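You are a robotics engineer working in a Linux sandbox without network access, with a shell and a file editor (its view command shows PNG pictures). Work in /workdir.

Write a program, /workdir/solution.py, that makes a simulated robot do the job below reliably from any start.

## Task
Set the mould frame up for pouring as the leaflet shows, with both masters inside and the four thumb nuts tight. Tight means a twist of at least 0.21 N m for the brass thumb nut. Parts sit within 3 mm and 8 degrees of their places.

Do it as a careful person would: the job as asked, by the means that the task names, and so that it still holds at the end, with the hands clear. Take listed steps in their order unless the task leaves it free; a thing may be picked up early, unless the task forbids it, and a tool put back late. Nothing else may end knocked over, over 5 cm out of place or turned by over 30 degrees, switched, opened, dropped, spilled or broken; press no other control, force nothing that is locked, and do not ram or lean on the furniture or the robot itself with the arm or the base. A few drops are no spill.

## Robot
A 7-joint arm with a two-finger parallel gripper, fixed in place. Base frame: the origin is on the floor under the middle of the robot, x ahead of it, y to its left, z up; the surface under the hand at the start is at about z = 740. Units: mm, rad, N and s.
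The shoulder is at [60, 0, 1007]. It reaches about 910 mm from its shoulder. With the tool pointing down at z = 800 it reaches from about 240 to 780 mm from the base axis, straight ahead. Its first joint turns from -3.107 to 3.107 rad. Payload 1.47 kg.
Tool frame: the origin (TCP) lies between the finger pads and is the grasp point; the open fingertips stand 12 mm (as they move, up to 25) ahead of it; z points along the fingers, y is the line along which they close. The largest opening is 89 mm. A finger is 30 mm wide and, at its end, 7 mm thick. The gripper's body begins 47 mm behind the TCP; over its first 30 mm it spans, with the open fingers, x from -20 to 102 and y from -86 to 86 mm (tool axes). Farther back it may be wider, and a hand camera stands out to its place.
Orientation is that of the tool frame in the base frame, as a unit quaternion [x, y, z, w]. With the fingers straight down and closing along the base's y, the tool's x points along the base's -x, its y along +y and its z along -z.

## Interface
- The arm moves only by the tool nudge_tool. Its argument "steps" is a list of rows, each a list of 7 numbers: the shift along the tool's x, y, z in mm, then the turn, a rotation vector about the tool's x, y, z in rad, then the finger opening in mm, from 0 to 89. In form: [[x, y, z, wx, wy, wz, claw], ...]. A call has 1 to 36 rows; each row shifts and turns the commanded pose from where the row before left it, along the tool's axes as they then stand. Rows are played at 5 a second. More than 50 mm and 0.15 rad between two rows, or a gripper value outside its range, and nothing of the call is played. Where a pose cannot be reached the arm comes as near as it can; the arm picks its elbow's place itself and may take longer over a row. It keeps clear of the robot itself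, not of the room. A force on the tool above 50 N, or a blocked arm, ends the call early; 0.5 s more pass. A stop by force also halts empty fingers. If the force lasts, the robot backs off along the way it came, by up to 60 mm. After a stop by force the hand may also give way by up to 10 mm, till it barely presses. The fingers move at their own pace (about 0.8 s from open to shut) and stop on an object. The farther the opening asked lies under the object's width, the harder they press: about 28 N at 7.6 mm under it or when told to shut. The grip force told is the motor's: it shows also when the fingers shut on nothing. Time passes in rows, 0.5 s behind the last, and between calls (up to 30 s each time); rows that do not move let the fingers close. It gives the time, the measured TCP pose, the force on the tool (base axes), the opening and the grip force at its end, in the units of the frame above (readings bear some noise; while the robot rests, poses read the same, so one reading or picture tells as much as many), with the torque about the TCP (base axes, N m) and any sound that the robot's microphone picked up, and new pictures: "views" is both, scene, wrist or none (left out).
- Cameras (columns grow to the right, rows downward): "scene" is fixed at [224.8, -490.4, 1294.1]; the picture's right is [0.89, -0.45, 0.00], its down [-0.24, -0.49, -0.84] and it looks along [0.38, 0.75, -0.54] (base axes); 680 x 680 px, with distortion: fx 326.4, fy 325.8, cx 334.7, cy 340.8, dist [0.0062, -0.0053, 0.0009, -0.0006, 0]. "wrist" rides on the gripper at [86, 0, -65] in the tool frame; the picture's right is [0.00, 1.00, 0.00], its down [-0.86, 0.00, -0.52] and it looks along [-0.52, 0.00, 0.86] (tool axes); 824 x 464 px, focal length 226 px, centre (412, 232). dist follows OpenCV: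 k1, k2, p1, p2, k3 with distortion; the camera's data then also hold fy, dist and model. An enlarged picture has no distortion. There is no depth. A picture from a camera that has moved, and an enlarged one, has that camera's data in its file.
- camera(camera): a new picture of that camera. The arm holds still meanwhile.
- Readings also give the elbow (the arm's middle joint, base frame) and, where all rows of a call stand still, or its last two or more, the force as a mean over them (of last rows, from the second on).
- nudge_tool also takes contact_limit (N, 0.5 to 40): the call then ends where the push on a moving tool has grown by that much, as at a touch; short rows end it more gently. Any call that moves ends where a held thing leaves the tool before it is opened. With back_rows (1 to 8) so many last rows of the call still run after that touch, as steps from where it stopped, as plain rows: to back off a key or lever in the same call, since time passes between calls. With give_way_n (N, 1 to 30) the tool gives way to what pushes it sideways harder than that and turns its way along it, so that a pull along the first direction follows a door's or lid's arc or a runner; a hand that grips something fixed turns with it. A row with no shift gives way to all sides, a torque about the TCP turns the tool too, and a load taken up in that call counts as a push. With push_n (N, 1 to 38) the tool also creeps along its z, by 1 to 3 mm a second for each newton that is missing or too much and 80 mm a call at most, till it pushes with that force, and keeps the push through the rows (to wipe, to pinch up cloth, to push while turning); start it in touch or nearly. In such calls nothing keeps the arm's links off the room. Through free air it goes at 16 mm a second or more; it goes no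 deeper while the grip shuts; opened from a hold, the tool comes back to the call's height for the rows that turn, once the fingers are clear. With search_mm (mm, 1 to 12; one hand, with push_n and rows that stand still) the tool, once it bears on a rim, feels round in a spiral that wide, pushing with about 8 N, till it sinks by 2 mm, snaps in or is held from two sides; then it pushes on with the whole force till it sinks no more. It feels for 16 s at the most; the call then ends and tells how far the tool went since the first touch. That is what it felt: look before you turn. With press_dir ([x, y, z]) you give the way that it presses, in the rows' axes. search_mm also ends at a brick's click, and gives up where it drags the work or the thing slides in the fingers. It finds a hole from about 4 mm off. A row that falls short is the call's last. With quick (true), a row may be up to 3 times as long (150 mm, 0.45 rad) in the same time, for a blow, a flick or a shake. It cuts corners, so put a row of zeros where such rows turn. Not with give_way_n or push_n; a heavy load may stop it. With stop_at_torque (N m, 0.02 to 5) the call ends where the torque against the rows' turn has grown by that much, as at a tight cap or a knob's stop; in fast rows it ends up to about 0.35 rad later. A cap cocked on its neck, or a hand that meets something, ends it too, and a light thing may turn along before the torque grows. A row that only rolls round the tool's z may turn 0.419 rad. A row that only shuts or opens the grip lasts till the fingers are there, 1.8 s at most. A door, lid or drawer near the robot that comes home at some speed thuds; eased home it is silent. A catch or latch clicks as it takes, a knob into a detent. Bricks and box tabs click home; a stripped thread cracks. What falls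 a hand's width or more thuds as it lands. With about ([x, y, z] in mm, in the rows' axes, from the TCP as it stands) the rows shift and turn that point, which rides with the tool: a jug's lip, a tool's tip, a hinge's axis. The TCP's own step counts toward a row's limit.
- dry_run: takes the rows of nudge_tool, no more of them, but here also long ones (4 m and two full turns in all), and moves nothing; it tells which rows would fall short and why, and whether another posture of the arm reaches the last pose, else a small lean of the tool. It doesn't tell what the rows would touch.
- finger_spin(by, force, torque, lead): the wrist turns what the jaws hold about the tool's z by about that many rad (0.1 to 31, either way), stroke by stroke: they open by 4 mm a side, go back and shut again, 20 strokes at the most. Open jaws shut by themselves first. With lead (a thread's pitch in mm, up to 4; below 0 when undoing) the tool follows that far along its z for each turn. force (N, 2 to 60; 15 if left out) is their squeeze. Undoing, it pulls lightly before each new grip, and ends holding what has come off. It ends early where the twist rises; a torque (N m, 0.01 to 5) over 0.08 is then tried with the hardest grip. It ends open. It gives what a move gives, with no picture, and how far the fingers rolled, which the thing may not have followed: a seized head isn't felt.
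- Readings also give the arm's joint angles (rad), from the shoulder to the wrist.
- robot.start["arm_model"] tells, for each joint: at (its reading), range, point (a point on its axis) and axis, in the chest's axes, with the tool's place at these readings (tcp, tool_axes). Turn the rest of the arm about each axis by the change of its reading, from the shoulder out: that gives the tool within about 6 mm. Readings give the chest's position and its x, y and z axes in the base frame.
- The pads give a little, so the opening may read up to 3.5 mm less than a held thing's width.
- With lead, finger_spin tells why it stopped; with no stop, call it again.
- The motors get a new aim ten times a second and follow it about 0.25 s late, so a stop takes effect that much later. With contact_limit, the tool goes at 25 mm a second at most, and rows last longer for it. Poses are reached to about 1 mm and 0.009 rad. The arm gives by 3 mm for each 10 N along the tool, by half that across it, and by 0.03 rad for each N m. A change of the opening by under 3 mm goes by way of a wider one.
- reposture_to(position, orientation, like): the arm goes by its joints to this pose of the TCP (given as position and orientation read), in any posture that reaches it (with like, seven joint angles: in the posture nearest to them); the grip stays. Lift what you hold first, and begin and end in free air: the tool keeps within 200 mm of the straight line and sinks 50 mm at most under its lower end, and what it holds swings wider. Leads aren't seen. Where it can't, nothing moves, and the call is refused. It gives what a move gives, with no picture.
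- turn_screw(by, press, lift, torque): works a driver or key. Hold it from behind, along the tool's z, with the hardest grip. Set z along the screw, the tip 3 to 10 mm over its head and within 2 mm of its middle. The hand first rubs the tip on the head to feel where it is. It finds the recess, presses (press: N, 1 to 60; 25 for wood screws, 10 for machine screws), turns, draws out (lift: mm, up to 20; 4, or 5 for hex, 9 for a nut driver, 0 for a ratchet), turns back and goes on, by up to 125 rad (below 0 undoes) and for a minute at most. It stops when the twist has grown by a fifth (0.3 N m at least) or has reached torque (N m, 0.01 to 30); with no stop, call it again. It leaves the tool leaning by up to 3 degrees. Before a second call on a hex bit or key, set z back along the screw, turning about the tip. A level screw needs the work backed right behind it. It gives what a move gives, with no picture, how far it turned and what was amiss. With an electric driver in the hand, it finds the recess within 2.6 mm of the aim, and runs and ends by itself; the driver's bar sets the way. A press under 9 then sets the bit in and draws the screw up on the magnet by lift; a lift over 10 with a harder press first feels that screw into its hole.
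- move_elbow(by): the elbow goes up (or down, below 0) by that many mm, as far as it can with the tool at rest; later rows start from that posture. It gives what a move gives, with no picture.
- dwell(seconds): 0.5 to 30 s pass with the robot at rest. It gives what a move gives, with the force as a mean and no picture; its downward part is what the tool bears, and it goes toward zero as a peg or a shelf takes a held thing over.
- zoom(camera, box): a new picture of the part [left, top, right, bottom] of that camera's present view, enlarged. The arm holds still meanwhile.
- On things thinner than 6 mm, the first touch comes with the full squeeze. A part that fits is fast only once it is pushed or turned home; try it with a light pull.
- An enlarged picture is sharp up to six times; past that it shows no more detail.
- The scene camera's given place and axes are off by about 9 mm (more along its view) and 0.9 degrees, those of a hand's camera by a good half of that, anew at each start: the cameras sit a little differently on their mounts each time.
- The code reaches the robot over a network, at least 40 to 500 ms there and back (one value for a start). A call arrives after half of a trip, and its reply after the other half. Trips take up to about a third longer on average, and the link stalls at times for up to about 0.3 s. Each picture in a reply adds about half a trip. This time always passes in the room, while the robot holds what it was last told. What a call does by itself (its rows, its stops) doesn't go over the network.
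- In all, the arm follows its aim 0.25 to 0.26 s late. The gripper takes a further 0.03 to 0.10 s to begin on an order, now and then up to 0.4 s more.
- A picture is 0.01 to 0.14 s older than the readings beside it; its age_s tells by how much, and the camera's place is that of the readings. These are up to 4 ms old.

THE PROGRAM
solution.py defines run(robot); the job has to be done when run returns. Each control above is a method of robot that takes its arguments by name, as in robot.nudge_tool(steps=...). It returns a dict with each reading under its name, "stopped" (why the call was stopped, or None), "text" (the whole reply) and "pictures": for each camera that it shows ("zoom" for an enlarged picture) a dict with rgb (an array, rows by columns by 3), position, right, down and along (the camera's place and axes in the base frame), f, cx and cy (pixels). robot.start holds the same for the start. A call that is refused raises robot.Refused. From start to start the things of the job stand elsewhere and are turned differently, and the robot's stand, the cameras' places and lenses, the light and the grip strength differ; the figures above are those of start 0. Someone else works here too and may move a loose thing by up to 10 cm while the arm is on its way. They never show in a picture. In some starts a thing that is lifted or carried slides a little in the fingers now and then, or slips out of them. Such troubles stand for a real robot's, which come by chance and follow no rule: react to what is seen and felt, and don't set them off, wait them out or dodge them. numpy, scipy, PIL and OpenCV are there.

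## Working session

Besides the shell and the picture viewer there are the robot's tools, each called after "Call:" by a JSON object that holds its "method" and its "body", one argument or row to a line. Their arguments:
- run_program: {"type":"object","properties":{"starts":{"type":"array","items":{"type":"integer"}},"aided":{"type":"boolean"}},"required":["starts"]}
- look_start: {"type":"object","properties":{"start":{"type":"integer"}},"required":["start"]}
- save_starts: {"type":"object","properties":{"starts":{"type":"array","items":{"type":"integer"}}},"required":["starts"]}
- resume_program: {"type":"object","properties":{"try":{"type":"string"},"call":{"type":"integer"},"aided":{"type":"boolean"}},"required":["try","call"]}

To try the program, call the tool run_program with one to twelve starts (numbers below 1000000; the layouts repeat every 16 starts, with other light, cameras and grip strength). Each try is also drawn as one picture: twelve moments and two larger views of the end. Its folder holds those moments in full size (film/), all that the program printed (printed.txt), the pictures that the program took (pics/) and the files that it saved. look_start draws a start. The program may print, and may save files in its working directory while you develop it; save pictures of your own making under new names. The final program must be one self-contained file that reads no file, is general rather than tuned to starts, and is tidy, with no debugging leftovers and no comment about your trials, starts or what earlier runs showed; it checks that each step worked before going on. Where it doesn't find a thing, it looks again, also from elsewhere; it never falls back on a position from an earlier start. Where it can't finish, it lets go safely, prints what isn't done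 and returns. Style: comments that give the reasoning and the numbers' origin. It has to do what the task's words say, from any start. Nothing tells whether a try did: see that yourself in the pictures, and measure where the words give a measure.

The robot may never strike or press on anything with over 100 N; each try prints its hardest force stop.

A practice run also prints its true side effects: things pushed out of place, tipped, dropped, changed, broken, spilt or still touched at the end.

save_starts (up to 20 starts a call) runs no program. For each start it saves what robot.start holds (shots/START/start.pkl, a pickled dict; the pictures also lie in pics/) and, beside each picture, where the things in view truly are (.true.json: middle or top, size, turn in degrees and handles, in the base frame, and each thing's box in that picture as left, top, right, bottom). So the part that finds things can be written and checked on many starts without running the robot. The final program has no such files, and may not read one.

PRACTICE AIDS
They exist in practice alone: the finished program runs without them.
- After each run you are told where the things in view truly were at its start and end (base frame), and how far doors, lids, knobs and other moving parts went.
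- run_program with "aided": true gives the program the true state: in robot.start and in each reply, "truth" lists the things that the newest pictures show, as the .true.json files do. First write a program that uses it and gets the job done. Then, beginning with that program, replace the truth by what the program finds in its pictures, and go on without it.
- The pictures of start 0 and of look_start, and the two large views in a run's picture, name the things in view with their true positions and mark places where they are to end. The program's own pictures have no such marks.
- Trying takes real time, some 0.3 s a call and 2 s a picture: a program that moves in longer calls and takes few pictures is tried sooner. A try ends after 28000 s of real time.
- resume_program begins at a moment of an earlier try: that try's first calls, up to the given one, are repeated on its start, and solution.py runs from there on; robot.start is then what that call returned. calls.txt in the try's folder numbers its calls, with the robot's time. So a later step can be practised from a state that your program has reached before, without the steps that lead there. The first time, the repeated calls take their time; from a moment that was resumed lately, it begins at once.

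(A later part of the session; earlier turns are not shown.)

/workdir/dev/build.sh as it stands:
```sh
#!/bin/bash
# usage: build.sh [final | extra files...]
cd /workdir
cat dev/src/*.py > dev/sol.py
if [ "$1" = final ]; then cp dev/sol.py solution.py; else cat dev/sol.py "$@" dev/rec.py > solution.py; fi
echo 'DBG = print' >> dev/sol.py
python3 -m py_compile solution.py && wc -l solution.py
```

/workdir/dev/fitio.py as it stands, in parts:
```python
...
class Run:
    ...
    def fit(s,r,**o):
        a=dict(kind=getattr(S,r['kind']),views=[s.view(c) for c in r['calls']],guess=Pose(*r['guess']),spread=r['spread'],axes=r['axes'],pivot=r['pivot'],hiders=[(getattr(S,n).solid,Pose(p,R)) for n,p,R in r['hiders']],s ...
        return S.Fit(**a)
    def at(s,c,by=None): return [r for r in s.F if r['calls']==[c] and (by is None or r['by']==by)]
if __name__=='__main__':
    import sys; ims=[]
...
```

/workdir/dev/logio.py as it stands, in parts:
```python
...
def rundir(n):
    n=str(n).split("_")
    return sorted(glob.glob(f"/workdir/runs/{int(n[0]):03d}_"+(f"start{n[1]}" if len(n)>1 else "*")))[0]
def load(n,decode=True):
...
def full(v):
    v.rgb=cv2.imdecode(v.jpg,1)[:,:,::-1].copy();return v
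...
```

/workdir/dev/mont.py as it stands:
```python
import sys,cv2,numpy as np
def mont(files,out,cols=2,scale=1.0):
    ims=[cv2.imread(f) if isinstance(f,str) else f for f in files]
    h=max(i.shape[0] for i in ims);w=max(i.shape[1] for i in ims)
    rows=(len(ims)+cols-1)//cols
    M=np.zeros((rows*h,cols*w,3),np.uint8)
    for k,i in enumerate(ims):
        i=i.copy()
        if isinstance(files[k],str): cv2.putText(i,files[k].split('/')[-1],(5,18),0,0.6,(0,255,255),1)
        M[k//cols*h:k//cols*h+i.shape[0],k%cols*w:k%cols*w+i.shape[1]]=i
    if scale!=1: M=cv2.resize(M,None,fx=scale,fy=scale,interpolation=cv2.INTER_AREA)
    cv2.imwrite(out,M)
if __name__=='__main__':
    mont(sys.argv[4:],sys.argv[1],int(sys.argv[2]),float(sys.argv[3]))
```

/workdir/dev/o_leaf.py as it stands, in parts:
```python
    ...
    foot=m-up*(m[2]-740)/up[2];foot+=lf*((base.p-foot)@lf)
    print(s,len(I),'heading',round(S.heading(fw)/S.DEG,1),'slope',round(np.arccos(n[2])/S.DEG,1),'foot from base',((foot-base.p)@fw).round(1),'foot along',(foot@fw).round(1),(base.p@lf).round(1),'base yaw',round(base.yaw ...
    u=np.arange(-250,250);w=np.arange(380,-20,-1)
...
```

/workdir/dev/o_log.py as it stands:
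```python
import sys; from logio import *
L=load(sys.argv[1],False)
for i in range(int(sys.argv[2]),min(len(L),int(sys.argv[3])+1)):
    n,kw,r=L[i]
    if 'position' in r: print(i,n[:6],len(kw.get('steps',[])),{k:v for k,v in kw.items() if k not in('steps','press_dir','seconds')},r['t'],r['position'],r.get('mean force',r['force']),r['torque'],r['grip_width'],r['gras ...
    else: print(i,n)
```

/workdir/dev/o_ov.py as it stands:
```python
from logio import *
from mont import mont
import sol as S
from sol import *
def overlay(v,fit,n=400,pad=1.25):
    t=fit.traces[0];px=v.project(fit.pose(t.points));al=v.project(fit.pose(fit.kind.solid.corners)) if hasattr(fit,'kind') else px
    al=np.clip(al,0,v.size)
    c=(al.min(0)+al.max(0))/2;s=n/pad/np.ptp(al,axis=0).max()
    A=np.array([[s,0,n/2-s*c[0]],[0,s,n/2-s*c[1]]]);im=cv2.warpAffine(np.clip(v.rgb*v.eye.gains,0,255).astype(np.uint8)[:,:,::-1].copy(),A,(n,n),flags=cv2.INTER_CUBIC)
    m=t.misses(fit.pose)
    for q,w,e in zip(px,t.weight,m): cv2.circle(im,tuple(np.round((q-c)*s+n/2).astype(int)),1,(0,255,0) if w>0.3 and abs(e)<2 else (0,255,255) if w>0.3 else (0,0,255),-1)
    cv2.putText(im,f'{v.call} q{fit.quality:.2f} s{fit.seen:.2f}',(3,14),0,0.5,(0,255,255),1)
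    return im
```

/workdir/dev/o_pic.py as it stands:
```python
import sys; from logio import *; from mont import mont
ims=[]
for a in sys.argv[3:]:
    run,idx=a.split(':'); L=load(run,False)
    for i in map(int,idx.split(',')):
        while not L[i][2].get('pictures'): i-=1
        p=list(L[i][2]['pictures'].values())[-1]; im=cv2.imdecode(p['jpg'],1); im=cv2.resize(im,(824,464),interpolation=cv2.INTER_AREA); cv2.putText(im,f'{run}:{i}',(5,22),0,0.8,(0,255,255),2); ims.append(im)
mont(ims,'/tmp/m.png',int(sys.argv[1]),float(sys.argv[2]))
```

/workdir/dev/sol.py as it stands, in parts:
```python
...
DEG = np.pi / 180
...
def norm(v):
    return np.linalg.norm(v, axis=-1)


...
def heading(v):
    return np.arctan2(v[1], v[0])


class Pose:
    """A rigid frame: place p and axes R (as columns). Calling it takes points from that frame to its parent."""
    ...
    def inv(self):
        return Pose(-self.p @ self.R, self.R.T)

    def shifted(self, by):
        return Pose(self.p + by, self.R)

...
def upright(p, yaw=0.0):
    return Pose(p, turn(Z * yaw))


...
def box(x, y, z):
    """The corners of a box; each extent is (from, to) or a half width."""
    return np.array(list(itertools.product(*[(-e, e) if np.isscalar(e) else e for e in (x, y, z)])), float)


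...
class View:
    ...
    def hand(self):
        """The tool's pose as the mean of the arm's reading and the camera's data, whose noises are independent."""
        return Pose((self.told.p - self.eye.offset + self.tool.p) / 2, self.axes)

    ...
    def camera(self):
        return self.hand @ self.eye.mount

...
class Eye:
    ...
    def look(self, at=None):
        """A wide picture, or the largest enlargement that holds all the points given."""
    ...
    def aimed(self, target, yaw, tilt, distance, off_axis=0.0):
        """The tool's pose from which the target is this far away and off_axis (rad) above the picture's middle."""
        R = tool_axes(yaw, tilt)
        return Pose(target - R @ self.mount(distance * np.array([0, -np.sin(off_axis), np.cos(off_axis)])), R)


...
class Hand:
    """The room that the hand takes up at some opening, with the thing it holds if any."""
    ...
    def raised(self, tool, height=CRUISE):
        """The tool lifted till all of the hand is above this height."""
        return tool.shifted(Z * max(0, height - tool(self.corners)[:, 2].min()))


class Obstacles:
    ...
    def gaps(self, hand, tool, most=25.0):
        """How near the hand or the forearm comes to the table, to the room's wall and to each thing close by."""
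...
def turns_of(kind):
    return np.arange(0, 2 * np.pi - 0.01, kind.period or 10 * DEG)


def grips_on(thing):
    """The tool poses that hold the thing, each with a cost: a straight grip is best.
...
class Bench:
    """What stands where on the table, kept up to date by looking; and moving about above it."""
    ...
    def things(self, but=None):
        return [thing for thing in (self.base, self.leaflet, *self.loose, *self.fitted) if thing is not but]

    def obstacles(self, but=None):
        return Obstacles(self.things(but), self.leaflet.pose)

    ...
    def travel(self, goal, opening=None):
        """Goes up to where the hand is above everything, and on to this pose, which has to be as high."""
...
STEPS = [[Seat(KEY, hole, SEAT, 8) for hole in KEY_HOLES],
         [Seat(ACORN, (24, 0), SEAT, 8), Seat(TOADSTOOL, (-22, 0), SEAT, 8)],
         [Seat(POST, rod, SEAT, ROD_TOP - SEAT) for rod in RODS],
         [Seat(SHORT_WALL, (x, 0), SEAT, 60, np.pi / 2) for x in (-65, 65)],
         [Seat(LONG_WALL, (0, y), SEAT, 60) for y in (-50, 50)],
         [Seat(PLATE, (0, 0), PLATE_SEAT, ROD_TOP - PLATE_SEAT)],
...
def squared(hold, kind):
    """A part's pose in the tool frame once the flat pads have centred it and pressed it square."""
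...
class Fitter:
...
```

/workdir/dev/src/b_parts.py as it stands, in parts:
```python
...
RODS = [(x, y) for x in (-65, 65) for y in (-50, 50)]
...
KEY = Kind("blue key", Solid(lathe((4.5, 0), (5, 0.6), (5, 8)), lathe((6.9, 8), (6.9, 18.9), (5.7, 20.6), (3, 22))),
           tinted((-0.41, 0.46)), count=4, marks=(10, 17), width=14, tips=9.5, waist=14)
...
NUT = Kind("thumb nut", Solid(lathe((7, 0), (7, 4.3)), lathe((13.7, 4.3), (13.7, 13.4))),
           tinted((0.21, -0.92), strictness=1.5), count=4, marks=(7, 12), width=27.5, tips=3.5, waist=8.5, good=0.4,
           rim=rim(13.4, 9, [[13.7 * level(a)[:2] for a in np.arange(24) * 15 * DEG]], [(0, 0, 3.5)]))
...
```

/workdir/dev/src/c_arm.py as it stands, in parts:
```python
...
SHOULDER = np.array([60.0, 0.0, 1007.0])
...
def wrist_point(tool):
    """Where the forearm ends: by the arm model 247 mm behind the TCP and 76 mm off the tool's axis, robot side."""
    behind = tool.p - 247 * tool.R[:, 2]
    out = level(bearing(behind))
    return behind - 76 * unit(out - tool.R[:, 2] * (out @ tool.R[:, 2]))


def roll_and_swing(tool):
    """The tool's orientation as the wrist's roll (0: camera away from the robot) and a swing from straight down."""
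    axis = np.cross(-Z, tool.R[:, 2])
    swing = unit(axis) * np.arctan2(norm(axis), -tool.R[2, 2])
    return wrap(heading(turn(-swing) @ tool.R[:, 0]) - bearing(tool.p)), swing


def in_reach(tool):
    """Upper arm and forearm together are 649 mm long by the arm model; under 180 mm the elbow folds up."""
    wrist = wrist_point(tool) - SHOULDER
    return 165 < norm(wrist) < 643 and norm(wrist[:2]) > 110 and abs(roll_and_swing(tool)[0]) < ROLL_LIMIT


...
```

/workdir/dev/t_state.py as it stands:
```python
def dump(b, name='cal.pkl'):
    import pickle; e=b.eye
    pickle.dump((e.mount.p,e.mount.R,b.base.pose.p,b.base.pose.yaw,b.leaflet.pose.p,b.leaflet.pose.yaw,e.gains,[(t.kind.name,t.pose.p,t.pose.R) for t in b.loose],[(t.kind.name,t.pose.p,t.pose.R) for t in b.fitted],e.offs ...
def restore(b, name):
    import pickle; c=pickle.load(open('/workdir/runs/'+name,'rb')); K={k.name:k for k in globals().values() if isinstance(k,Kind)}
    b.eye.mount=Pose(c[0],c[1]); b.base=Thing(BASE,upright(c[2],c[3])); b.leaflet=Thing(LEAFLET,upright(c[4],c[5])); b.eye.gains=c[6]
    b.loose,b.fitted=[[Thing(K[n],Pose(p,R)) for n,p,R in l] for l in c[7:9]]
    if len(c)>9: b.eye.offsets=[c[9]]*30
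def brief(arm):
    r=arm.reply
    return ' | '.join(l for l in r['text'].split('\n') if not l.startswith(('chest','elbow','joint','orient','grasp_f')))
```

View /tmp/m.png

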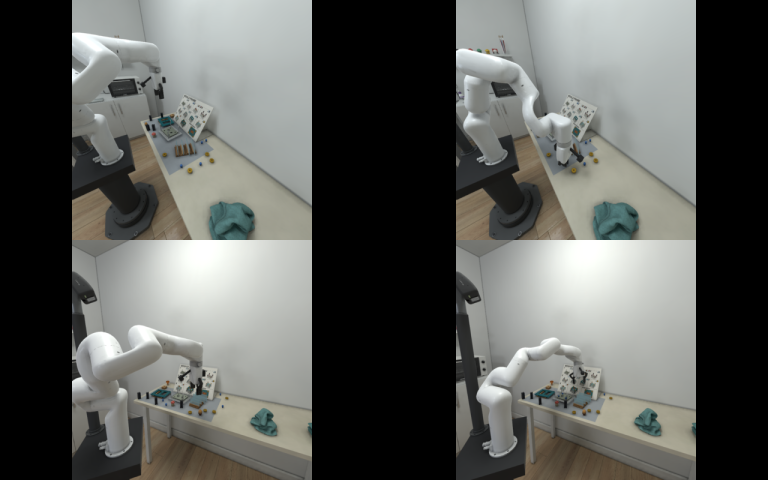

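```bash
cd /workdir/dev && cat > o_map.py <<'E'
from o_ov import *
import sys
exec(open('/workdir/dev/t_state.py').read())
class B: pass
def bench_of(name):
    class Eye_: pass
    b=S.Bench.__new__(S.Bench); b.eye=Eye_(); b.load=None; restore(b,name); return b
def draw(b,extra=(),n=700):
    im=np.full((n,n,3),255,np.uint8); s=n/1100
    def px(p): return np.stack([(550-p[...,1])*s,(1050-p[...,0])*s],-1).astype(np.int32)
    for t in b.things():
        for pc in t.kind.solid.pieces: cv2.polylines(im,[cv2.convexHull(px(t.pose(pc)))],True,(0,0,0) if t not in b.fitted else (0,130,0),1)
        cv2.putText(im,t.kind.name.split()[-1][:4] if 'master' not in t.kind.name else t.kind.name[:4],tuple(int(v) for v in px(t.pose.p)+(5,-5)),0,0.35,(200,0,0),1)
    for pts in extra:
        for q in px(pts): cv2.circle(im,tuple(int(v) for v in q),1,(0,0,255),-1)
    cv2.circle(im,tuple(int(v) for v in px(SHOULDER)),5,(0,0,255),-1)
    return im
if __name__=='__main__':
    ims=[]
    for a in sys.argv[1:]:
        run,_,st=a.partition(':'); b=bench_of(rundir(run).split('/')[-1]+'/'+(st or 'cal')+'.pkl')
        print(a,'base in leaflet',b.leaflet.pose.inv()(b.base.pose.p),'leaf',b.leaflet.pose.p,b.leaflet.pose.yaw/DEG,'base yaw',b.base.pose.yaw/DEG)
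        ims.append(draw(b))
    mont(ims,'/tmp/m.png',2)
E
OMP_NUM_THREADS=1 python3 o_map.py 19_15 19_14
```

```text
19_15 base in leaflet [-118.58    5.53    0.71] leaf [597.64  22.12 740.  ] 0.15701408201833308 base yaw -82.93253930675127
19_14 base in leaflet [-94.92  64.26   0.41] leaf [591.71 391.26 740.  ] 44.390160804122836 base yaw -50.158520301403584
```

View /tmp/m.png

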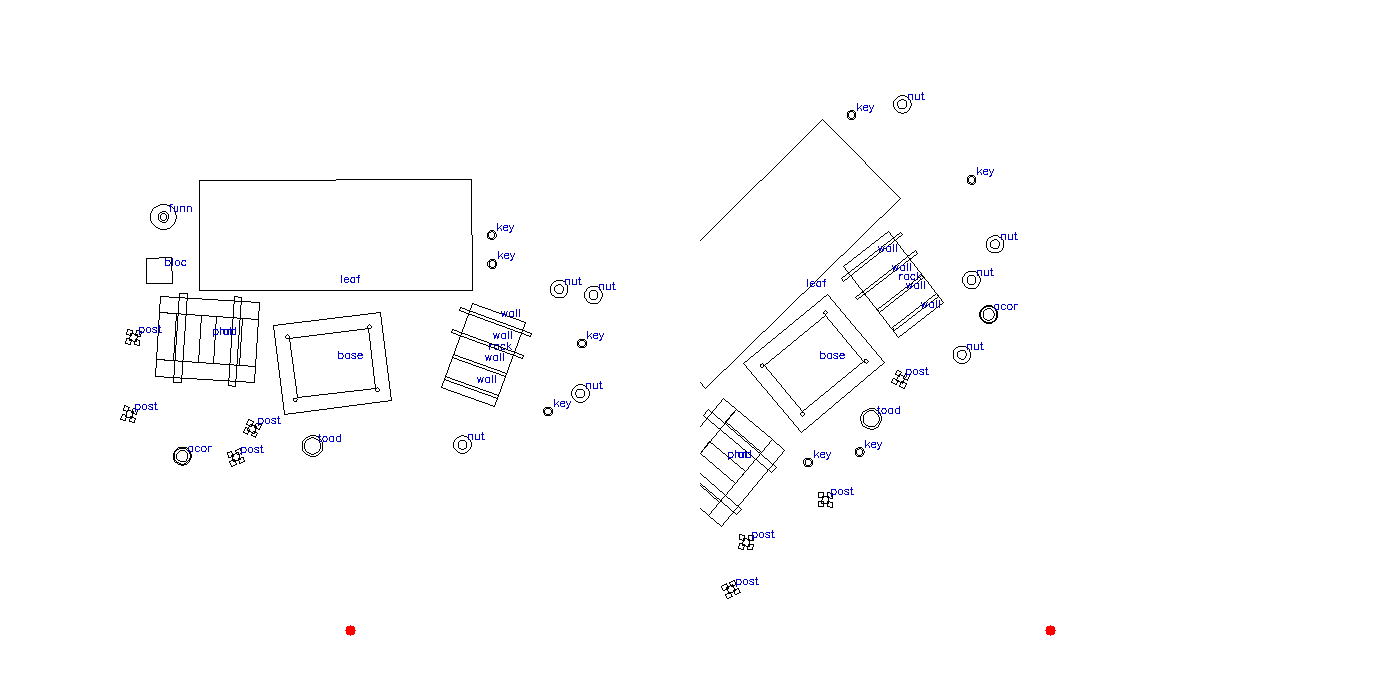

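```bash
cd /workdir/dev && cat > o_tmp.py <<'E'
from o_map import *
b=bench_of('019_start15/cal.pkl')
L=load('19_15',False); r=L[75][2]
tool=Pose(r['position'],Rot.from_quat(r['orientation']).as_matrix())
key=min([t for t in b.loose if t.kind is KEY],key=lambda t:norm(t.pose.p-tool.p))
print(tool.p,key.pose.p)
b.loose.remove(key)
lp=squared(tool.inv()@key.pose,KEY); print(lp.p)
seat=STEPS[0][0]
ob=b.obstacles(); hand=Hand(20)
for yaw in turns_of(KEY):
    t=b.base.pose@seat.pose@upright((0,0,0),yaw)@lp.inv()
    print(round(yaw/DEG),round(roll_and_swing(t)[0],2),in_reach(t),[ob.gaps(hand,t.shifted(Z*u)).round(1).min() for u in (0,10,25,45)])
E
OMP_NUM_THREADS=1 python3 o_tmp.py
```

```text
[ 403.7 -310.1  773.1] [ 403.47 -311.33  740.  ]
[ 0.86  0.   33.1 ]
0 -2.67 True [np.float64(-5.3), np.float64(-5.5), np.float64(-1.5), np.float64(5.2)]
10 -2.49 True [np.float64(-5.8), np.float64(-5.9), np.float64(-1.3), np.float64(5.5)]
20 -2.32 True [np.float64(-5.3), np.float64(-5.9), np.float64(-1.7), np.float64(4.9)]
30 -2.14 True [np.float64(-1.5), np.float64(-1.5), np.float64(-1.2), np.float64(3.9)]
40 -1.97 True [np.float64(-0.4), np.float64(-0.3), np.float64(-0.6), np.float64(5.5)]
50 -1.79 True [np.float64(-0.5), np.float64(3.0), np.float64(3.0), np.float64(5.5)]
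60 -1.62 True [np.float64(-0.5), np.float64(6.7), np.float64(6.8), np.float64(6.2)]
70 -1.45 True [np.float64(0.6), np.float64(8.9), np.float64(9.1), np.float64(8.6)]
80 -1.27 True [np.float64(0.6), np.float64(10.5), np.float64(11.7), np.float64(11.0)]
90 -1.1 True [np.float64(0.6), np.float64(10.6), np.float64(13.7), np.float64(13.0)]
100 -0.92 True [np.float64(0.6), np.float64(10.6), np.float64(15.4), np.float64(15.5)]
110 -0.75 True [np.float64(0.6), np.float64(10.6), np.float64(12.9), np.float64(12.7)]
120 -0.57 True [np.float64(0.6), np.float64(10.3), np.float64(10.9), np.float64(10.5)]
130 -0.4 True [np.float64(0.6), np.float64(8.2), np.float64(8.2), np.float64(8.3)]
140 -0.22 True [np.float64(-0.5), np.float64(6.2), np.float64(6.3), np.float64(5.7)]
150 -0.05 True [np.float64(-0.5), np.float64(2.2), np.float64(2.2), np.float64(6.0)]
160 0.13 True [np.float64(-1.0), np.float64(-1.2), np.float64(-1.2), np.float64(5.3)]
170 0.3 True [np.float64(-2.4), np.float64(-2.4), np.float64(-0.8), np.float64(4.1)]
180 0.48 True [np.float64(-5.8), np.float64(-5.8), np.float64(-1.5), np.float64(5.2)]
190 0.65 True [np.float64(-5.2), np.float64(-5.9), np.float64(-1.3), np.float64(5.5)]
200 0.83 True [np.float64(-4.7), np.float64(-4.8), np.float64(-1.7), np.float64(4.9)]
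210 1.0 True [np.float64(-0.4), np.float64(0.3), np.float64(0.0), np.float64(5.1)]
220 1.18 True [np.float64(-0.4), np.float64(0.7), np.float64(0.7), np.float64(7.2)]
230 1.35 True [np.float64(-0.3), np.float64(5.1), np.float64(5.0), np.float64(6.7)]
240 1.53 True [np.float64(0.6), np.float64(8.3), np.float64(8.6), np.float64(8.0)]
250 1.7 True [np.float64(0.6), np.float64(10.5), np.float64(10.9), np.float64(10.5)]
260 1.88 True [np.float64(0.6), np.float64(10.6), np.float64(13.5), np.float64(12.9)]
270 2.05 True [np.float64(0.6), np.float64(10.6), np.float64(15.4), np.float64(14.9)]
280 2.22 True [np.float64(0.6), np.float64(10.6), np.float64(17.1), np.float64(17.1)]
290 2.4 True [np.float64(0.6), np.float64(10.6), np.float64(14.7), np.float64(14.5)]
300 2.57 True [np.float64(0.6), np.float64(10.6), np.float64(12.7), np.float64(12.5)]
310 2.75 True [np.float64(0.6), np.float64(10.1), np.float64(10.1), np.float64(10.1)]
320 2.92 False [np.float64(0.6), np.float64(8.0), np.float64(8.0), np.float64(7.5)]
330 3.09 False [np.float64(-0.3), np.float64(4.3), np.float64(4.2), np.float64(6.7)]
340 -3.01 False [np.float64(-0.4), np.float64(0.8), np.float64(0.5), np.float64(6.9)]
350 -2.84 True [np.float64(-0.4), np.float64(-0.3), np.float64(0.5), np.float64(4.6)]
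```

```bash
cd /workdir/dev && cat > o_tmp.py <<'E'
from o_map import *
b=bench_of('019_start14/cal.pkl')
for kind in (KEY,NUT):
    key=max([t for t in b.loose if t.kind is kind],key=lambda t:norm(t.pose.p-SHOULDER))
    print(key.pose.p,b.leaflet.pose.inv()(key.pose.p))
    ob=b.obstacles(key); hand=Hand(kind.width+7)
    rows=[]
    for t,c in grips_on(key):
        if in_reach(t):
            g=ob.gaps(hand,t)
            rows.append((g.min(),round(180-t.lean/DEG),round(heading(t.R[:,2])/DEG),round(roll_and_swing(t)[0],2),in_reach(hand.raised(t)),round(norm(wrist_point(t)-SHOULDER)),g.round(1)))
    rows.sort(key=lambda r:-r[0])
    for r in rows[:8]: print(r)
E
OMP_NUM_THREADS=1 python3 o_tmp.py; python3 o_pic.py 2 1 19_14:48,51,54,57
```

```text
[869.11 311.82 740.  ] [ 142.65 -250.82    0.  ]
(np.float64(-9.284322954863342), 54, 50, np.float64(0.52), np.True_, 639, array([-9.3, 25. , -8.7, 17.5, 22.5]))
(np.float64(-10.31457169132068), 54, 50, np.float64(0.52), np.True_, 638, array([-10.3,  25. ,  -8.7,  16.7,  22.5]))
(np.float64(-22.48245277427725), 45, 40, np.float64(-2.8), np.True_, 637, array([-17.5,  25. , -22.5,  25. ,  25. ]))
(np.float64(-22.482452774277306), 54, 40, np.float64(0.33), np.True_, 635, array([  9.1,  25. , -22.5,  13.8]))
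(np.float64(-22.48245277427742), 54, 40, np.float64(0.33), np.True_, 635, array([  6.9,  25. , -22.5,  25. ,  11.7]))
(np.float64(-22.707175264101522), 45, 40, np.float64(-2.8), np.True_, 636, array([-18.2,  25. , -22.7,  25. ,  25. ]))
(np.float64(-22.707175264101522), 46, 40, np.float64(0.34), np.True_, 636, array([ -7.5,  25. , -22.7,  25. ,  25. ]))
(np.float64(-22.988371288907672), 54, 40, np.float64(0.33), np.True_, 638, array([ -5.6,  25. , -23. ,  25. ,  22.9,  -0.2]))
[886.1  232.09 740.  ] [  99.02 -319.67    0.  ]
(np.float64(3.856164950915968), 54, 20, np.float64(0.08), np.True_, 623, array([ 3.9, 25. , 14.7, 12.9]))
(np.float64(3.856164950915968), 54, 30, np.float64(0.25), np.True_, 625, array([ 3.9, 25. , 25. , 25. ]))
(np.float64(3.856164950915968), 54, 40, np.float64(0.43), np.True_, 632, array([ 3.9, 25. , 25. , 25. ]))
(np.float64(3.8405210085909403), 46, 20, np.float64(0.08), np.True_, 632, array([ 3.8, 25. , 18. , 25. ]))
(np.float64(3.8405210085909403), 46, 30, np.float64(0.25), np.True_, 636, array([ 3.8, 25. , 25. , 25. ]))
(np.float64(3.0218900990735875), 46, 10, np.float64(-0.1), np.True_, 632, array([ 3.8, 25. ,  3. , 25. ]))
(np.float64(1.7071830374545698), 46, 10, np.float64(-0.1), np.True_, 632, array([ 1.7, 25. ,  3. , 25. ]))
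(np.float64(1.7071830374545698), 46, 20, np.float64(0.08), np.True_, 632, array([ 1.7, 25. , 17.7, 25. ]))
```

View /tmp/m.png

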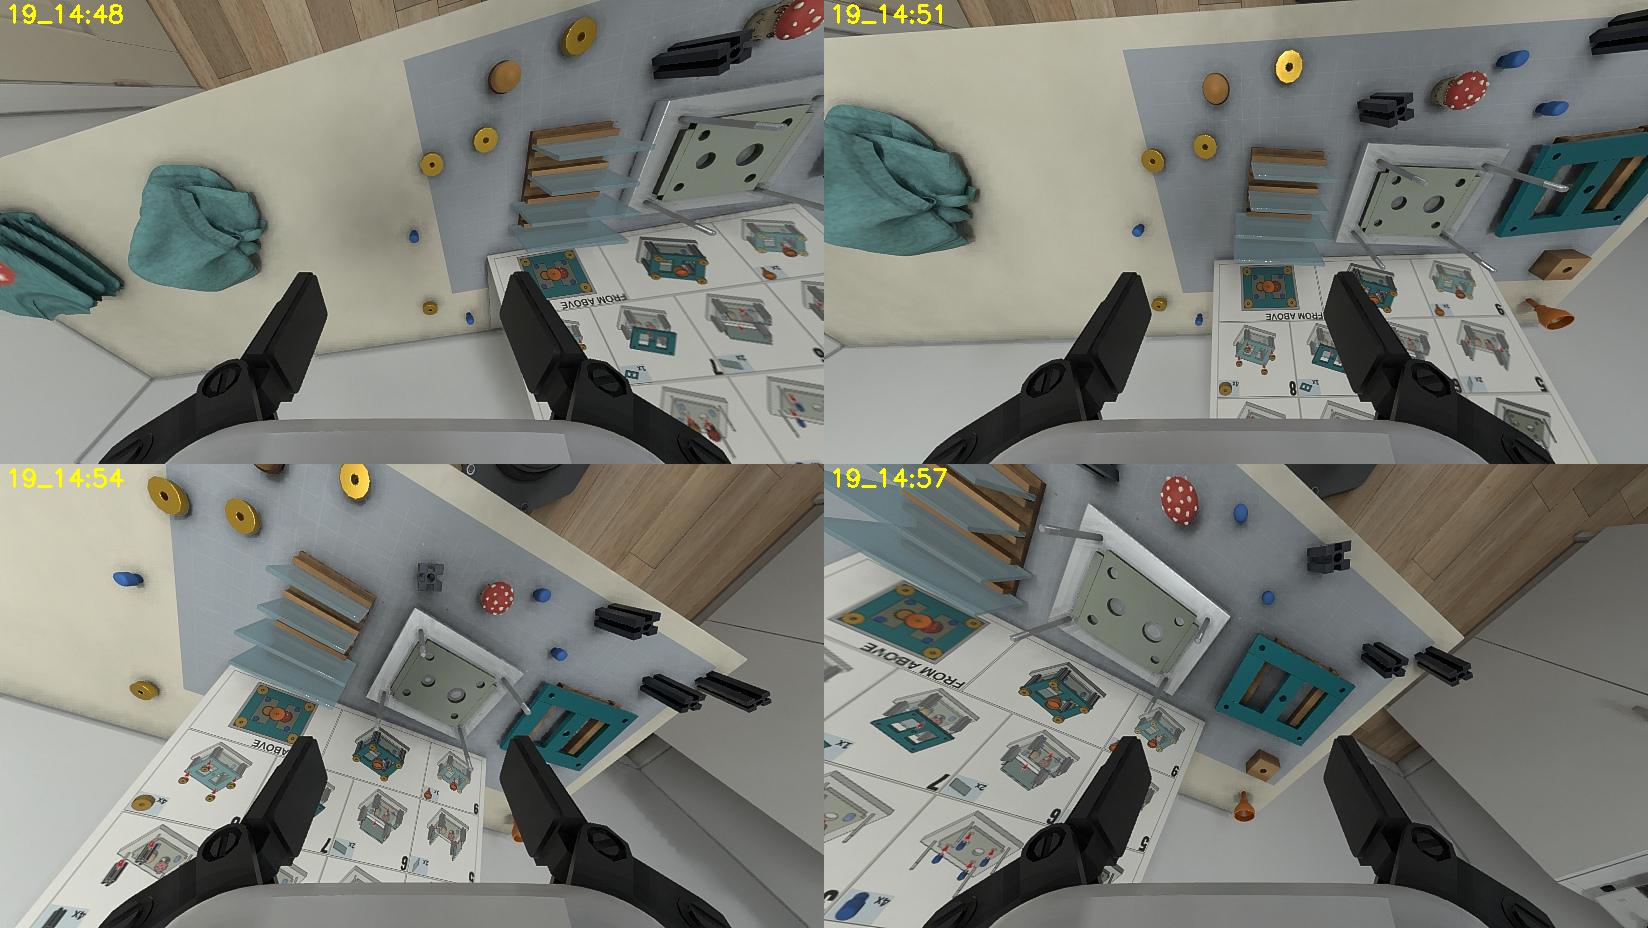

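```bash
cd /workdir/dev && python3 o_log.py 19_12 433 441 | cut -c1-200;  python3 o_log.py 19_12 459 470 | cut -c1-200; grep -E 'sits|down' ../runs/019_start12/out.txt | sed -n 13,26p; python3 o_pic.py 2 1 19_12:443,472,504,484
```

```text
433 nudge_ 1 {} 561.5 [430.3, 341.4, 879.4] [0.0, 0.2, -1.7] [0.02, 0.01, 0.02] 4.8 26.1  
434 nudge_ 1 {} 562.3 [431.0, 342.7, 880.6] [0.1, 0.1, -0.2] [-0.03, -0.01, -0.01] 4.8 26.2  
435 nudge_ 1 {} 563.1 [431.5, 342.0, 880.0] [0.5, 0.1, -0.4] [0.0, 0.04, -0.02] 4.8 26.7  
436 nudge_ 6 {'contact_limit': 3} 564.5 [431.7, 343.1, 876.4] [-1.3, -0.6, 0.5] [0.03, -0.04, 0.02] 4.8 26.6 stopped in row 4: the force on the tool changed by as much a 
437 nudge_ 3 {'push_n': 2.5} 565.8 [431.4, 342.1, 874.6] [-0.9, 0.2, -0.4] [0.04, 0.01, -0.01] 4.8 26.2  
438 nudge_ 15 {'contact_limit': 8} 569.4 [431.2, 341.8, 818.1] [0.4, 0.3, -0.6] [0.0, 0.04, -0.02] 4.8 26.2  
439 nudge_ 1 {} 570.5 [431.1, 341.7, 818.0] [-0.16, 0.08, 0.09] [-0.02, 0.0, 0.01] 10.9 0.0  
440 nudge_ 3 {} 571.7 [430.4, 343.3, 884.6] [-0.5, 0.2, -0.3] [-0.02, 0.0, -0.02] 10.9 0.1  
441 nudge_ 2 {} 572.9 [348.9, 322.3, 891.0] [-0.4, -0.3, 0.4] [0.01, 0.04, 0.02] 10.9 0.2  
459 nudge_ 1 {} 594.8 [396.4, 378.4, 873.2] [-0.1, 0.7, -3.2] [-0.03, 0.0, 0.02] 24.0 24.3  
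460 nudge_ 4 {'contact_limit': 4} 596.2 [397.3, 378.5, 863.3] [-0.2, -0.7, -2.6] [-0.01, 0.0, -0.04] 24.0 23.7  
461 nudge_ 1 {} 597.1 [396.1, 378.8, 861.3] [-0.4, -0.8, -2.5] [-0.03, 0.0, 0.01] 24.0 23.2  
462 nudge_ 6 {'contact_limit': 3} 598.7 [396.4, 379.6, 857.7] [-0.1, -0.8, -3.2] [-0.05, 0.01, -0.02] 24.0 24.1 stopped in row 5: the force on the tool changed by as much a 
463 nudge_ 3 {'push_n': 2.5} 599.9 [397.0, 378.7, 855.9] [0.0, -0.1, -3.6] [0.0, 0.02, -0.03] 24.0 24.1  
464 nudge_ 5 {'contact_limit': 8} 601.5 [396.6, 379.3, 841.5] [-0.8, -1.0, 2.8] [-0.21, -0.11, -0.08] 24.0 23.8  
465 nudge_ 2 {'contact_limit': 8} 602.6 [396.8, 379.2, 840.5] [-3.7, -2.6, 6.0] [-0.28, -0.08, -0.1] 24.0 23.9  
466 nudge_ 2 {'contact_limit': 8} 603.6 [396.9, 379.2, 840.5] [-4.7, -4.1, 10.7] [-0.34, 0.05, -0.04] 24.0 23.5  
467 nudge_ 2 {'contact_limit': 8} 604.6 [396.9, 379.2, 840.5] [-5.6, -3.8, 10.7] [-0.12, -0.02, -0.08] 24.0 24.0  
468 nudge_ 1 {} 606.4 [396.8, 379.2, 840.5] [0.29, 0.1, -0.61] [0.03, -0.02, 0.01] 29.5 0.1  
469 nudge_ 2 {} 607.4 [397.9, 376.8, 879.3] [0.5, -0.2, -0.8] [0.02, -0.03, 0.01] 29.5 0.0  
470 nudge_ 2 {} 608.4 [446.3, 328.6, 890.7] [-0.1, 0.7, -0.6] [-0.04, -0.07, -0.01] 29.5 0.2  
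 228    sits [-0.5  -0.55 -1.17] 0.78 1.0
 248    down [-0.4  0.5  2.8] [ 3.  3. -0.] False tool [0.6 0.1]
 249    down [-0.3  0.6  0.1] [2. 2. 1.] False tool [0.6 0.2]
 254    sits [-0.59  0.51 -1.58] 0.93 0.65
 276    down [-0.1  0.1  0.4] [ 4. -1.  1.] False tool [0.1 0.1]
 281    sits [ 0.17 -0.07 -2.02] 0.85 0.65
 302    down [-0.2  0.6 63.1] [ 0.  0. -1.] True tool [ 0.1 -0.6]
 303    down [-0.3 -0.2  1.1] [-2. -1.  1.] False tool [-0.4 -0. ]
 308    sits [-0.37 -0.32 -1.2 ] 0.87 0.54
 329    down [-0.5  0.2  0.2] [ 0.  0. -0.] False tool [-0.2 -0.5]
 334    sits [-0.34 -0.45 -1.78] 0.88 0.65
 356    down [0.2 0.4 1.6] [ 0.  0. -1.] False tool [0.2 0.4]
 357    down [-0.4  0.5  0.6] [-0. -0.  0.] False tool [0.7 0. ]
 362    sits [-0.08  0.1  -0.78] 1.0 0.46
```

View /tmp/m.png

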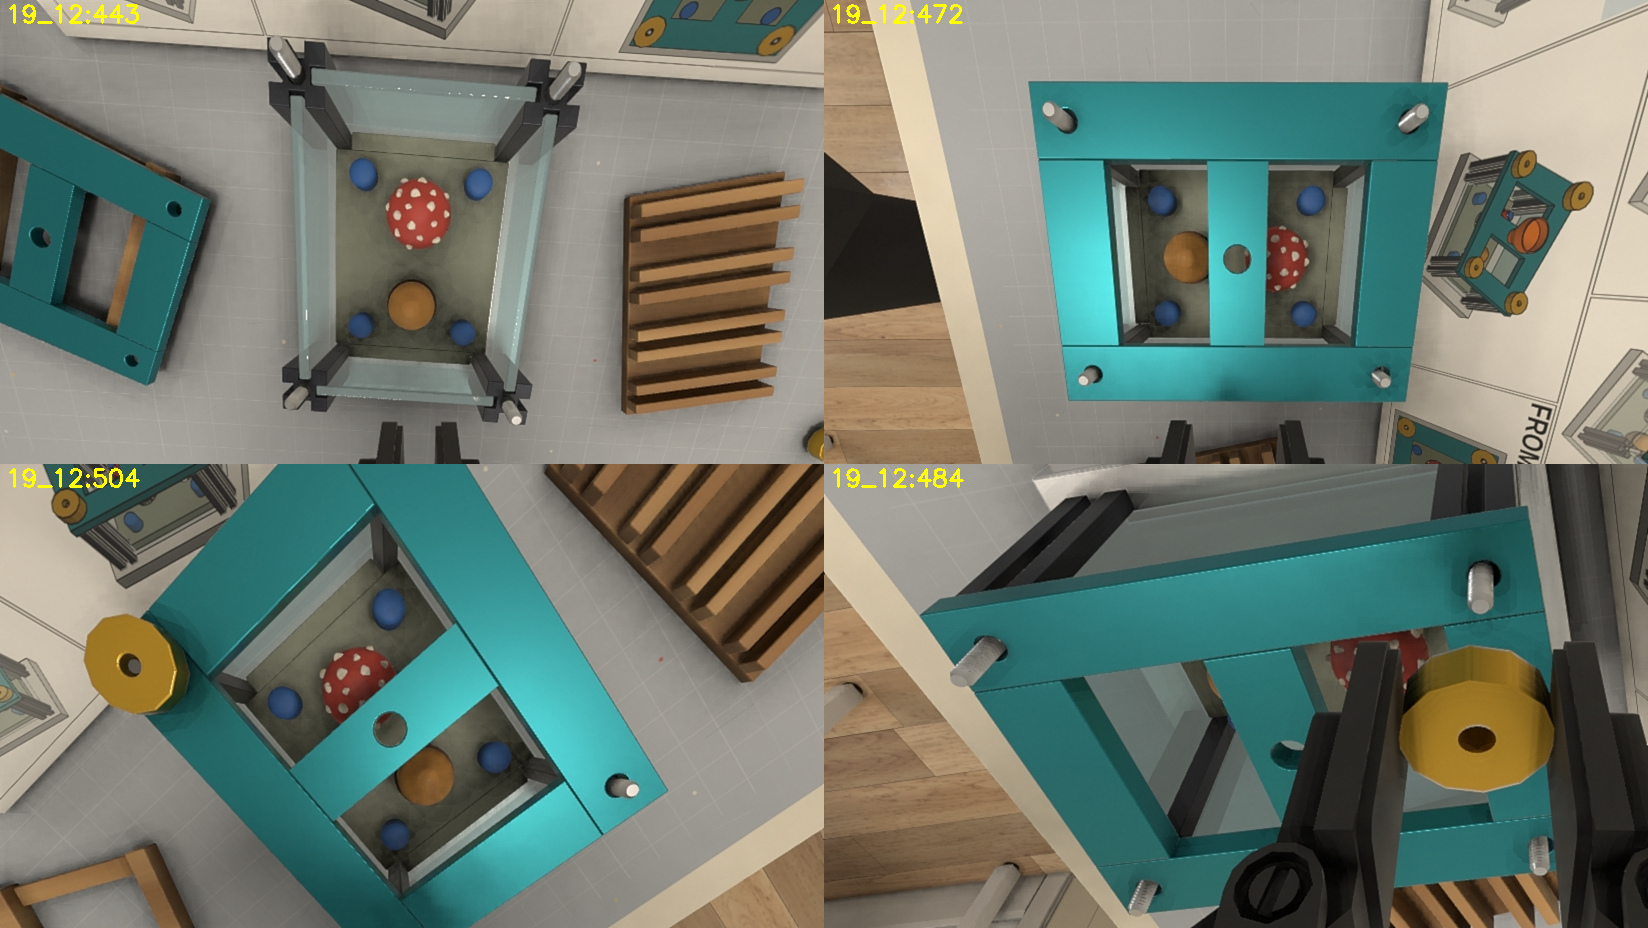

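```bash
cd /workdir/dev && cat > o_tmp.py <<'E'
from fitio import *
from o_map import bench_of
import glob,os
for run,calls in (('19_12',(472,484,504,536)),('19_13',None),('18_8',None),('18_9',None),('17_6',None)):
    R=Run(run); print(run,'base z',R.base.p[2])
    rs=[r for r in R.F if r['kind']=='PLATE' and r['by']=='check_base'][:5]
    for r in rs:
        g=Pose(*r['guess']); f=R.fit(r,spread=(1,1,2,0.02,0.02,0.01),axes=g.R)
        print(r['calls'],round(f.quality,2),(g.inv()@f.pose).p,(g.inv()@f.pose)([(*q,0) for q in RODS])[:,2])
E
OMP_NUM_THREADS=1 timeout 500 python3 o_tmp.py; grep -E 'sits|down|hold|wall' ../runs/019_start12/out.txt | sed -n '/short wall/,/ 443 /p' | cut -c1-120
```

```text
19_12 base z 740.2884216190113
[472] 0.99 [-0.88 -0.38  2.15] [0.29 3.78 0.51 4.  ]
[484] 0.91 [0.13 0.58 2.29] [0.52 4.16 0.41 4.06]
[504] 0.92 [-1.46 -0.32  2.23] [0.77 3.62 0.84 3.69]
[536] 0.9 [-1.15 -0.41  1.83] [-0.04  3.64  0.01  3.69]
[576] 0.91 [-0.98  0.62  2.08] [0.29 3.89 0.27 3.87]
19_13 base z 740.4451446992648
[536] 0.89 [-0.06  0.13 -0.13] [-0.39 -0.03 -0.23  0.14]
[548] 0.95 [-0.28 -0.36 -0.32] [-0.39 -0.19 -0.46 -0.26]
[572] 0.97 [ 0.31  0.84 -0.1 ] [-0.26  0.07 -0.28  0.05]
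[585] 0.81 [0.45 0.27 0.01] [-0.02  0.06 -0.04  0.05]
[604] 0.93 [-0.31 -0.86 -0.23] [-0.56 -0.12 -0.34  0.1 ]
18_8 base z 740.2449063975079
[460] 0.97 [-0.26 -0.84 -0.25] [-0.08  0.03 -0.54 -0.42]
[472] 0.88 [-0.41  0.27 -0.14] [-0.09 -0.02 -0.26 -0.19]
[484] 0.9 [-0.09 -0.04 -0.05] [-0.1   0.02 -0.13 -0.01]
[495] 0.89 [ 0.14 -0.14 -0.13] [-0.05 -0.08 -0.18 -0.21]
[509] 0.89 [-0.35 -0.26 -0.14] [-0.14 -0.08 -0.2  -0.14]
18_9 base z 740.5274356426187
[512] 0.96 [ 0.46 -0.37  0.14] [0.11 0.17 0.12 0.18]
[523] 0.9 [-0.49 -0.12  0.08] [0.02 0.15 0.01 0.14]
[534] 0.92 [0.2  0.07 0.07] [-0.17  0.08  0.06  0.31]
[554] 0.76 [ 0.52  0.52 -0.32] [-0.48 -0.25 -0.4  -0.16]
17_6 base z 740.7324013701977
[465] 0.91 [-0.14 -0.89  1.93] [1.94 1.86 2.   1.92]
 338 short wall [485. 189. 748.] seen [-1.8  0.5  0. ] 0.96 0.93 tilt 0 gap 11.2
 349    hold [ 0.17 -0.09  0.09] [-0.31 -0.09  0.55] 13.0 0.96 0.96 
 356    down [0.2 0.4 1.6] [ 0.  0. -1.] False tool [0.2 0.4]
 357    down [-0.4  0.5  0.6] [-0. -0.  0.] False tool [0.7 0. ]
 362    sits [-0.08  0.1  -0.78] 1.0 0.46
 366 short wall [504. 220. 748.] seen [-1.1  0.4  0. ] 0.96 0.93 tilt 0 gap 11.2
 376    hold [0.17 0.13 0.07] [-0.17  0.13  0.47] 12.0 0.95 0.95 
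 383    down [-0.7  0.8  0.4] [0. 1. 2.] False tool [1.  0.1]
 388    sits [-0.29  0.11 -0.44] 0.84 0.45
 392 long wall [524. 251. 748.] seen [-0.5  0.3  0. ] 0.95 1.0 tilt 0 gap 11.2
 403    hold [0.07 0.08 0.07] [-0.37  0.08  0.75] 15.0 0.98 0.99 
 410    down [-1.2 -0.7  0.4] [-1. -1.  5.] False tool [-1.3 -0.3]
 415    sits [-0.65 -0.02 -0.78] 0.99 0.47
 419 long wall [543. 282. 748.] seen [0.1 0.3 0. ] 0.94 1.0 tilt 0 gap 24.6
 430    hold [ 0.13 -0.08  0.14] [-0.28 -0.07  0.89] 9.0 0.92 0.92 
 438    down [ 0.4 -0.2  1.4] [ 0.  0. -1.] False tool [0.1 0.4]
 443    sits [ 0.23 -0.5   0.93] 0.69 0.49
```

```bash
cd /workdir && ls shots | tr '\n' ' '; ls shots/12 shots/12/pics; python3 - <<'E'
import json,glob,collections
D=collections.defaultdict(lambda: collections.defaultdict(set))
for f in glob.glob('shots/*/**/*.true.json',recursive=True):
    s=int(f.split('/')[1]); j=json.load(open(f))
    j=j if isinstance(j,list) else j.get('things',j)
    for t in j: D[t['name']][(t['size'][2], (t.get('middle') or t.get('top'))[2])].add(s)
for k,v in D.items(): print(k,{a:sorted(b) if len(b)<12 else len(b) for a,b in v.items()})
print(t)
E
cat runs/019_start12/printed.txt | tail -3; ls runs/019_start12
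```

```text
0 1 10 11 12 13 14 15 2 3 4 5 6 7 8 9 shots/12:
pics
start.pkl

shots/12/pics:
000_scene.json
000_scene.png
000_scene.true.json
000_wrist.json
000_wrist.png
000_wrist.true.json
    raise Trouble(f"a {self.bench.load.kind.name} finds no way into its place")
<run_path>.Trouble: a thumb nut finds no way into its place

cal.pkl
calls.txt
film
film.png
fits.pkl
log.pkl
out.txt
pics
printed.txt
solution.py
state117.pkl
state144.pkl
state175.pkl
state201.pkl
state228.pkl
state254.pkl
state281.pkl
state308.pkl
state334.pkl
state362.pkl
state388.pkl
state415.pkl
state443.pkl
state472.pkl
state89.pklTraceback (most recent call last):
  File "<stdin>", line 6, in <module>
TypeError: 'NoneType' object is not subscriptable
```

```bash
cd /workdir && sed -n '/short wall/,$p' runs/017_start6/out.txt | grep -E '^ *[0-9]+ ' | grep -E 'wall|plate|sits|down|hold|TROU|base'| head -44 | cut -c1-130; echo; sed -n '/long wall/,$p' runs/017_start5/out.txt | grep -E '^ *[0-9]+ ' | head -24 | cut -c1-130
```

```text
 340 short wall [ 400. -255.  748.] seen [-1.4  1.2  0. ] 0.95 0.93 tilt 0 gap 11.2
 349    base [-0.21  0.19  0.  ] -1 0.9 0.5
 351    hold [0.77 0.07 0.19] [0.15 0.07 1.42] 8.0 0.94 0.97 
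 358    down [0.2 1.3 0.7] [-1.  0.  1.] False tool [ 0.3 -1.3]
 363    base [0.19 0.04 0.  ] 1 0.97 0.67
 363    sits [-0.16  0.79  1.29] 0.98 0.44
 367 short wall [ 436. -246.  748.] seen [-1.1  1.4  0. ] 0.9 0.62 tilt 0 gap 11.2
 375    base [-0.43  0.17  0.  ] 0 0.99 0.44
 377    hold [-0.45 -0.02  0.18] [-1.28 -0.03  1.11] 19.0 0.98 0.96 
 382    down [-1.3  0.4  0.4] [ 1. -2.  0.] False tool [-1.2 -0.5]
 387    base [ 0.4  -0.45  0.  ] -2 0.99 0.52
 387    sits [-0.67 -0.42 -0.51] 0.96 0.43
 391 long wall [ 472. -237.  748.] seen [-0.6  0.3  0. ] 0.87 1.0 tilt 0 gap 11.2
 398    base [-0.05  0.31  0.  ] 2 0.97 0.3
 400    hold [-0.04 -0.11  0.09] [-0.55 -0.11  1.32] 13.0 0.9 0.93 
 406    down [ 0.6 -1.   1.5] [ 0.  3. -0.] False tool [ 1.  -0.5]
 411    base [0.21 0.03 0.  ] 0 0.98 0.67
 411    sits [-0.31 -0.37 -0.58] 0.7 0.46
 415 long wall [ 507. -228.  748.] seen [-0.  -0.1  0. ] 0.92 1.0 tilt 0 gap 24.6
 423    base [-0.21 -0.02  0.  ] 1 0.96 0.3
 425    hold [0.1  0.08 0.13] [-0.4   0.09  1.28] 11.0 0.87 0.9 
 432    down [ 0.8 -0.4  0.2] [ 0. -1.  0.] False tool [ 0.5 -0.7]
 437    base [ 0.02 -0.19  0.  ] 0 0.97 0.67
 437    sits [ 0.96 -0.29  1.86] 0.99 0.51
 441 top plate [419. 164. 754.] seen [-0.   0.2  0. ] 0.86 0.87 tilt 0 gap 6.6
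 450    base [-0.    0.23  0.  ] -1 1.0 0.12
 452    hold [-0.18  0.07  0.42] [-0.24  0.07  0.48] 1.0 0.67 0.71 
 460    down [ 0.4 -0.2  1.1] [-4.  1.  2.] False tool [0.4 0.2]
 465    base [ 1.68 -0.52  0.  ] -2 0.38 0.94
 465 TROUBLE the mould frame is not where it was | None 29.6
 483 TROUBLE no top plate is to be seen | None 88.8
 501 TROUBLE no top plate is to be seen | None 88.8
 519 TROUBLE no top plate is to be seen | None 88.8

 405 long wall [550. 319. 748.] seen [-0.1  0.8  0. ] 0.73 0.71 tilt 0 gap 11.2
 409    width 4.7 [-0.  -0.2  0.2] [-0.5 -0.1 -0.3] 20.1
 414    base [-0.02 -0.2   0.  ] 0 1.0 0.3
 416    hold [0.23 0.17 0.17] [-0.4   0.21  1.15] 15.0 0.96 0.95 
 422    touch 0 [-0.2 -0.5 55.6]
 423    down [-0.8 -0.9  1.7] [ 1. -0. -0.] False tool [-0.1 -1.2]
 424    down [-1.1 -0.3  0.4] [ 1. -0. -1.] False tool [ 0.5 -1. ]
 429    base [-0.02  0.31  0.  ] 0 0.99 0.68
 429    sits [-0.4  -0.33  3.77] 0.75 0.52
 432    base [ 0.35 -0.08  0.  ] -1 0.99 0.61
 432    sits [-0.33 -0.1   4.02] 0.59 0.51
 435    base [-0.17 -0.08  0.  ] 2 0.98 0.66
 435    sits [-0.33 -0.29  4.  ] 0.76 0.52
 439 long wall [390. 391. 761.] seen [-1.  -0.7  0. ] 0.7 0.84 tilt 0 gap 20.5
 441    width 4.9 [ 0.2 -0.1  0.1] [ 0.5 -0.3  0.3] 19.5
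 442 TROUBLE a long wall does not sit in its place | None 4.9
 446    base [-0.08 -0.23  0.  ] -2 0.99 0.43
 448    hold [-0.79 -0.02 -0.07] [-0.48 -0.14 -3.47] 5.0 0.85 0.97 
 454    touch 0 [-1.5  0.2 53.2]
 455    down [-0.7  0.4  3.8] [-2. -2.  4.] False tool [ 0.8 -0.3]
 456    down [-0.3  1.   3.8] [-1. -2. 11.] False tool [0.9 0.5]
 457    down [-0.4  1.5  3.8] [-1.  0.  0.] True tool [1.4 0.7]
 458    down [-0.3  0.7  3.7] [-2.  0.  6.] False tool [0.7 0.3]
 463    base [-0.09  0.11  0.  ] -1 1.0 0.64
```

```bash
cd /workdir && head -c 600 shots/12/pics/000_wrist.true.json; echo; cat > dev/t_tmp.py <<'E'
def run(robot):
    w=Fitter(robot); b=w.bench; restore(b,'019_start12/state472.pkl'); arm=w.arm
    def tr():
        r=robot.camera(camera='wrist')
        for t in r['truth']:
            if any(k in t['name'] for k in ('wall','post','plate')): print({k:v for k,v in t.items() if k not in('box','handles')})
    tr()
    for side in (0,):
        p=b.base.pose((0,50,50))
        yaw=b.base.pose.yaw+np.pi/2
        goal=w.eye.aimed(p,yaw,-0.45,170,0.0)
        print(in_reach(goal),b.obstacles().gaps(Hand(arm.width),goal),goal.p,Hand(arm.width).raised(goal).p)
        b.travel(Hand(60).raised(goal),60)
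        w.eye.look(p+box(70,70,35))
E
dev/build.sh dev/t_state.py dev/t_tmp.py
```

```text
{"time_s": 0.0, "things": [{"name": "mould frame base", "centre": [396.0, 378.0, 788.0], "size": [170.0, 140.0, 97.0], "yaw": -136.0, "tilt": 0, "foot_top_z": [740.0, 837.0], "box": [412, 98, 541, 234]}, {"name": "toadstool master", "centre": [311.0, 269.0, 762.0], "size": [33.0, 33.0, 45.0], "yaw": 160.0, "tilt": 0, "foot_top_z": [740.0, 785.0], "box": [401, 105, 423, 129]}, {"name": "acorn master", "centre": [359.0, 230.0, 762.0], "size": [28.0, 28.0, 44.0], "yaw": -46.0, "tilt": 0, "foot_top_z": [740.0, 784.0], "box": [380, 139, 397, 158]}, {"name": "blue register key", "centre": [506.0, 46
1553 solution.py
```

Call:
{"method": "resume_program", "body": {
  "try": "019_start12",
  "call": 472,
  "aided": true
}}

```text
start 12: the program ran to its end; ended at 618 s after 6 calls; force stops 0; side effects: none; picture: runs/020_start12/film.png
truly, at the start (base frame, mm): mould frame base middle [396.0, 378.0, 788.0], turned -136.0 degrees; toadstool master middle [311.0, 269.0, 762.0], turned 160.0 degrees; acorn master middle [359.0, 230.0, 762.0], turned -46.0 degrees; blue register key middle [506.0, 46.0, 751.0], turned 152.0 degrees; blue register key middle [470.0, 106.0, 751.0], turned -36.0 degrees; blue register key middle [634.0, 133.0, 751.0], turned 30.0 degrees; blue register key middle [428.0, 133.0, 751.0], turned -57.0 degrees; slotted corner post middle [246.0, 346.0, 770.0], turned 47.0 degrees; slotted corner post middle [236.0, 280.0, 770.0], turned -124.0 degrees; slotted corner post middle [137.0, 425.0, 770.0], turned -101.0 degrees; slotted corner post middle [397.0, 188.0, 770.0], turned 9.0 degrees; short acrylic wall middle [483.0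, 189.0, 778.0], turned -33.0 degrees; short acrylic wall middle [503.0, 220.0, 778.0], turned -33.0 degrees; long acrylic wall middle [523.0, 251.0, 778.0], turned -33.0 degrees; long acrylic wall middle [544.0, 282.0, 778.0], turned -33.0 degrees; teal top plate middle [242.0, 532.0, 758.0], turned -69.0 degrees
truly, at the end (base frame, mm): mould frame base middle [396.0, 378.0, 788.0], turned -136.0 degrees; slotted corner post middle [314.0, 369.0, 787.0], turned 43.0 degrees; slotted corner post middle [408.0, 460.0, 787.0], turned -46.0 degrees; slotted corner post middle [384.0, 297.0, 787.0], turned -137.0 degrees; slotted corner post middle [478.0, 388.0, 787.0], turned 134.0 degrees; short acrylic wall middle [442.0, 424.0, 787.0], turned 134.0 degrees; short acrylic wall middle [349.0, 333.0, 787.0], turned 134.0 degrees; long acrylic wall middle [360.0, 414.0, 787.0], turned 44.0 degrees; long acrylic wall middle [432.0, 342.0, 787.0], turned 44.0 degrees; teal top plate middle [397.0, 379.0, 823.0], turned 44.0 degrees; orange pouring cone middle [362.0, 688.0, 765.0], turned 160.0 degrees; brass thumb nut middle [645.0, 78.0, 747.0], turned 49.0 degrees; brass thumb nut middle [710.0, 307.0, 747.0], turned 157.0 degrees; brass thumb nut middle [535.0, 81.0, 747.0], turned 135.0 degrees; brass thumb nut middle [687.0, 123.0, 747.0], turned 155.0 degrees; slotted wall holder middle [513.0, 236.0, 750.0], turned -33.0 degrees
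```

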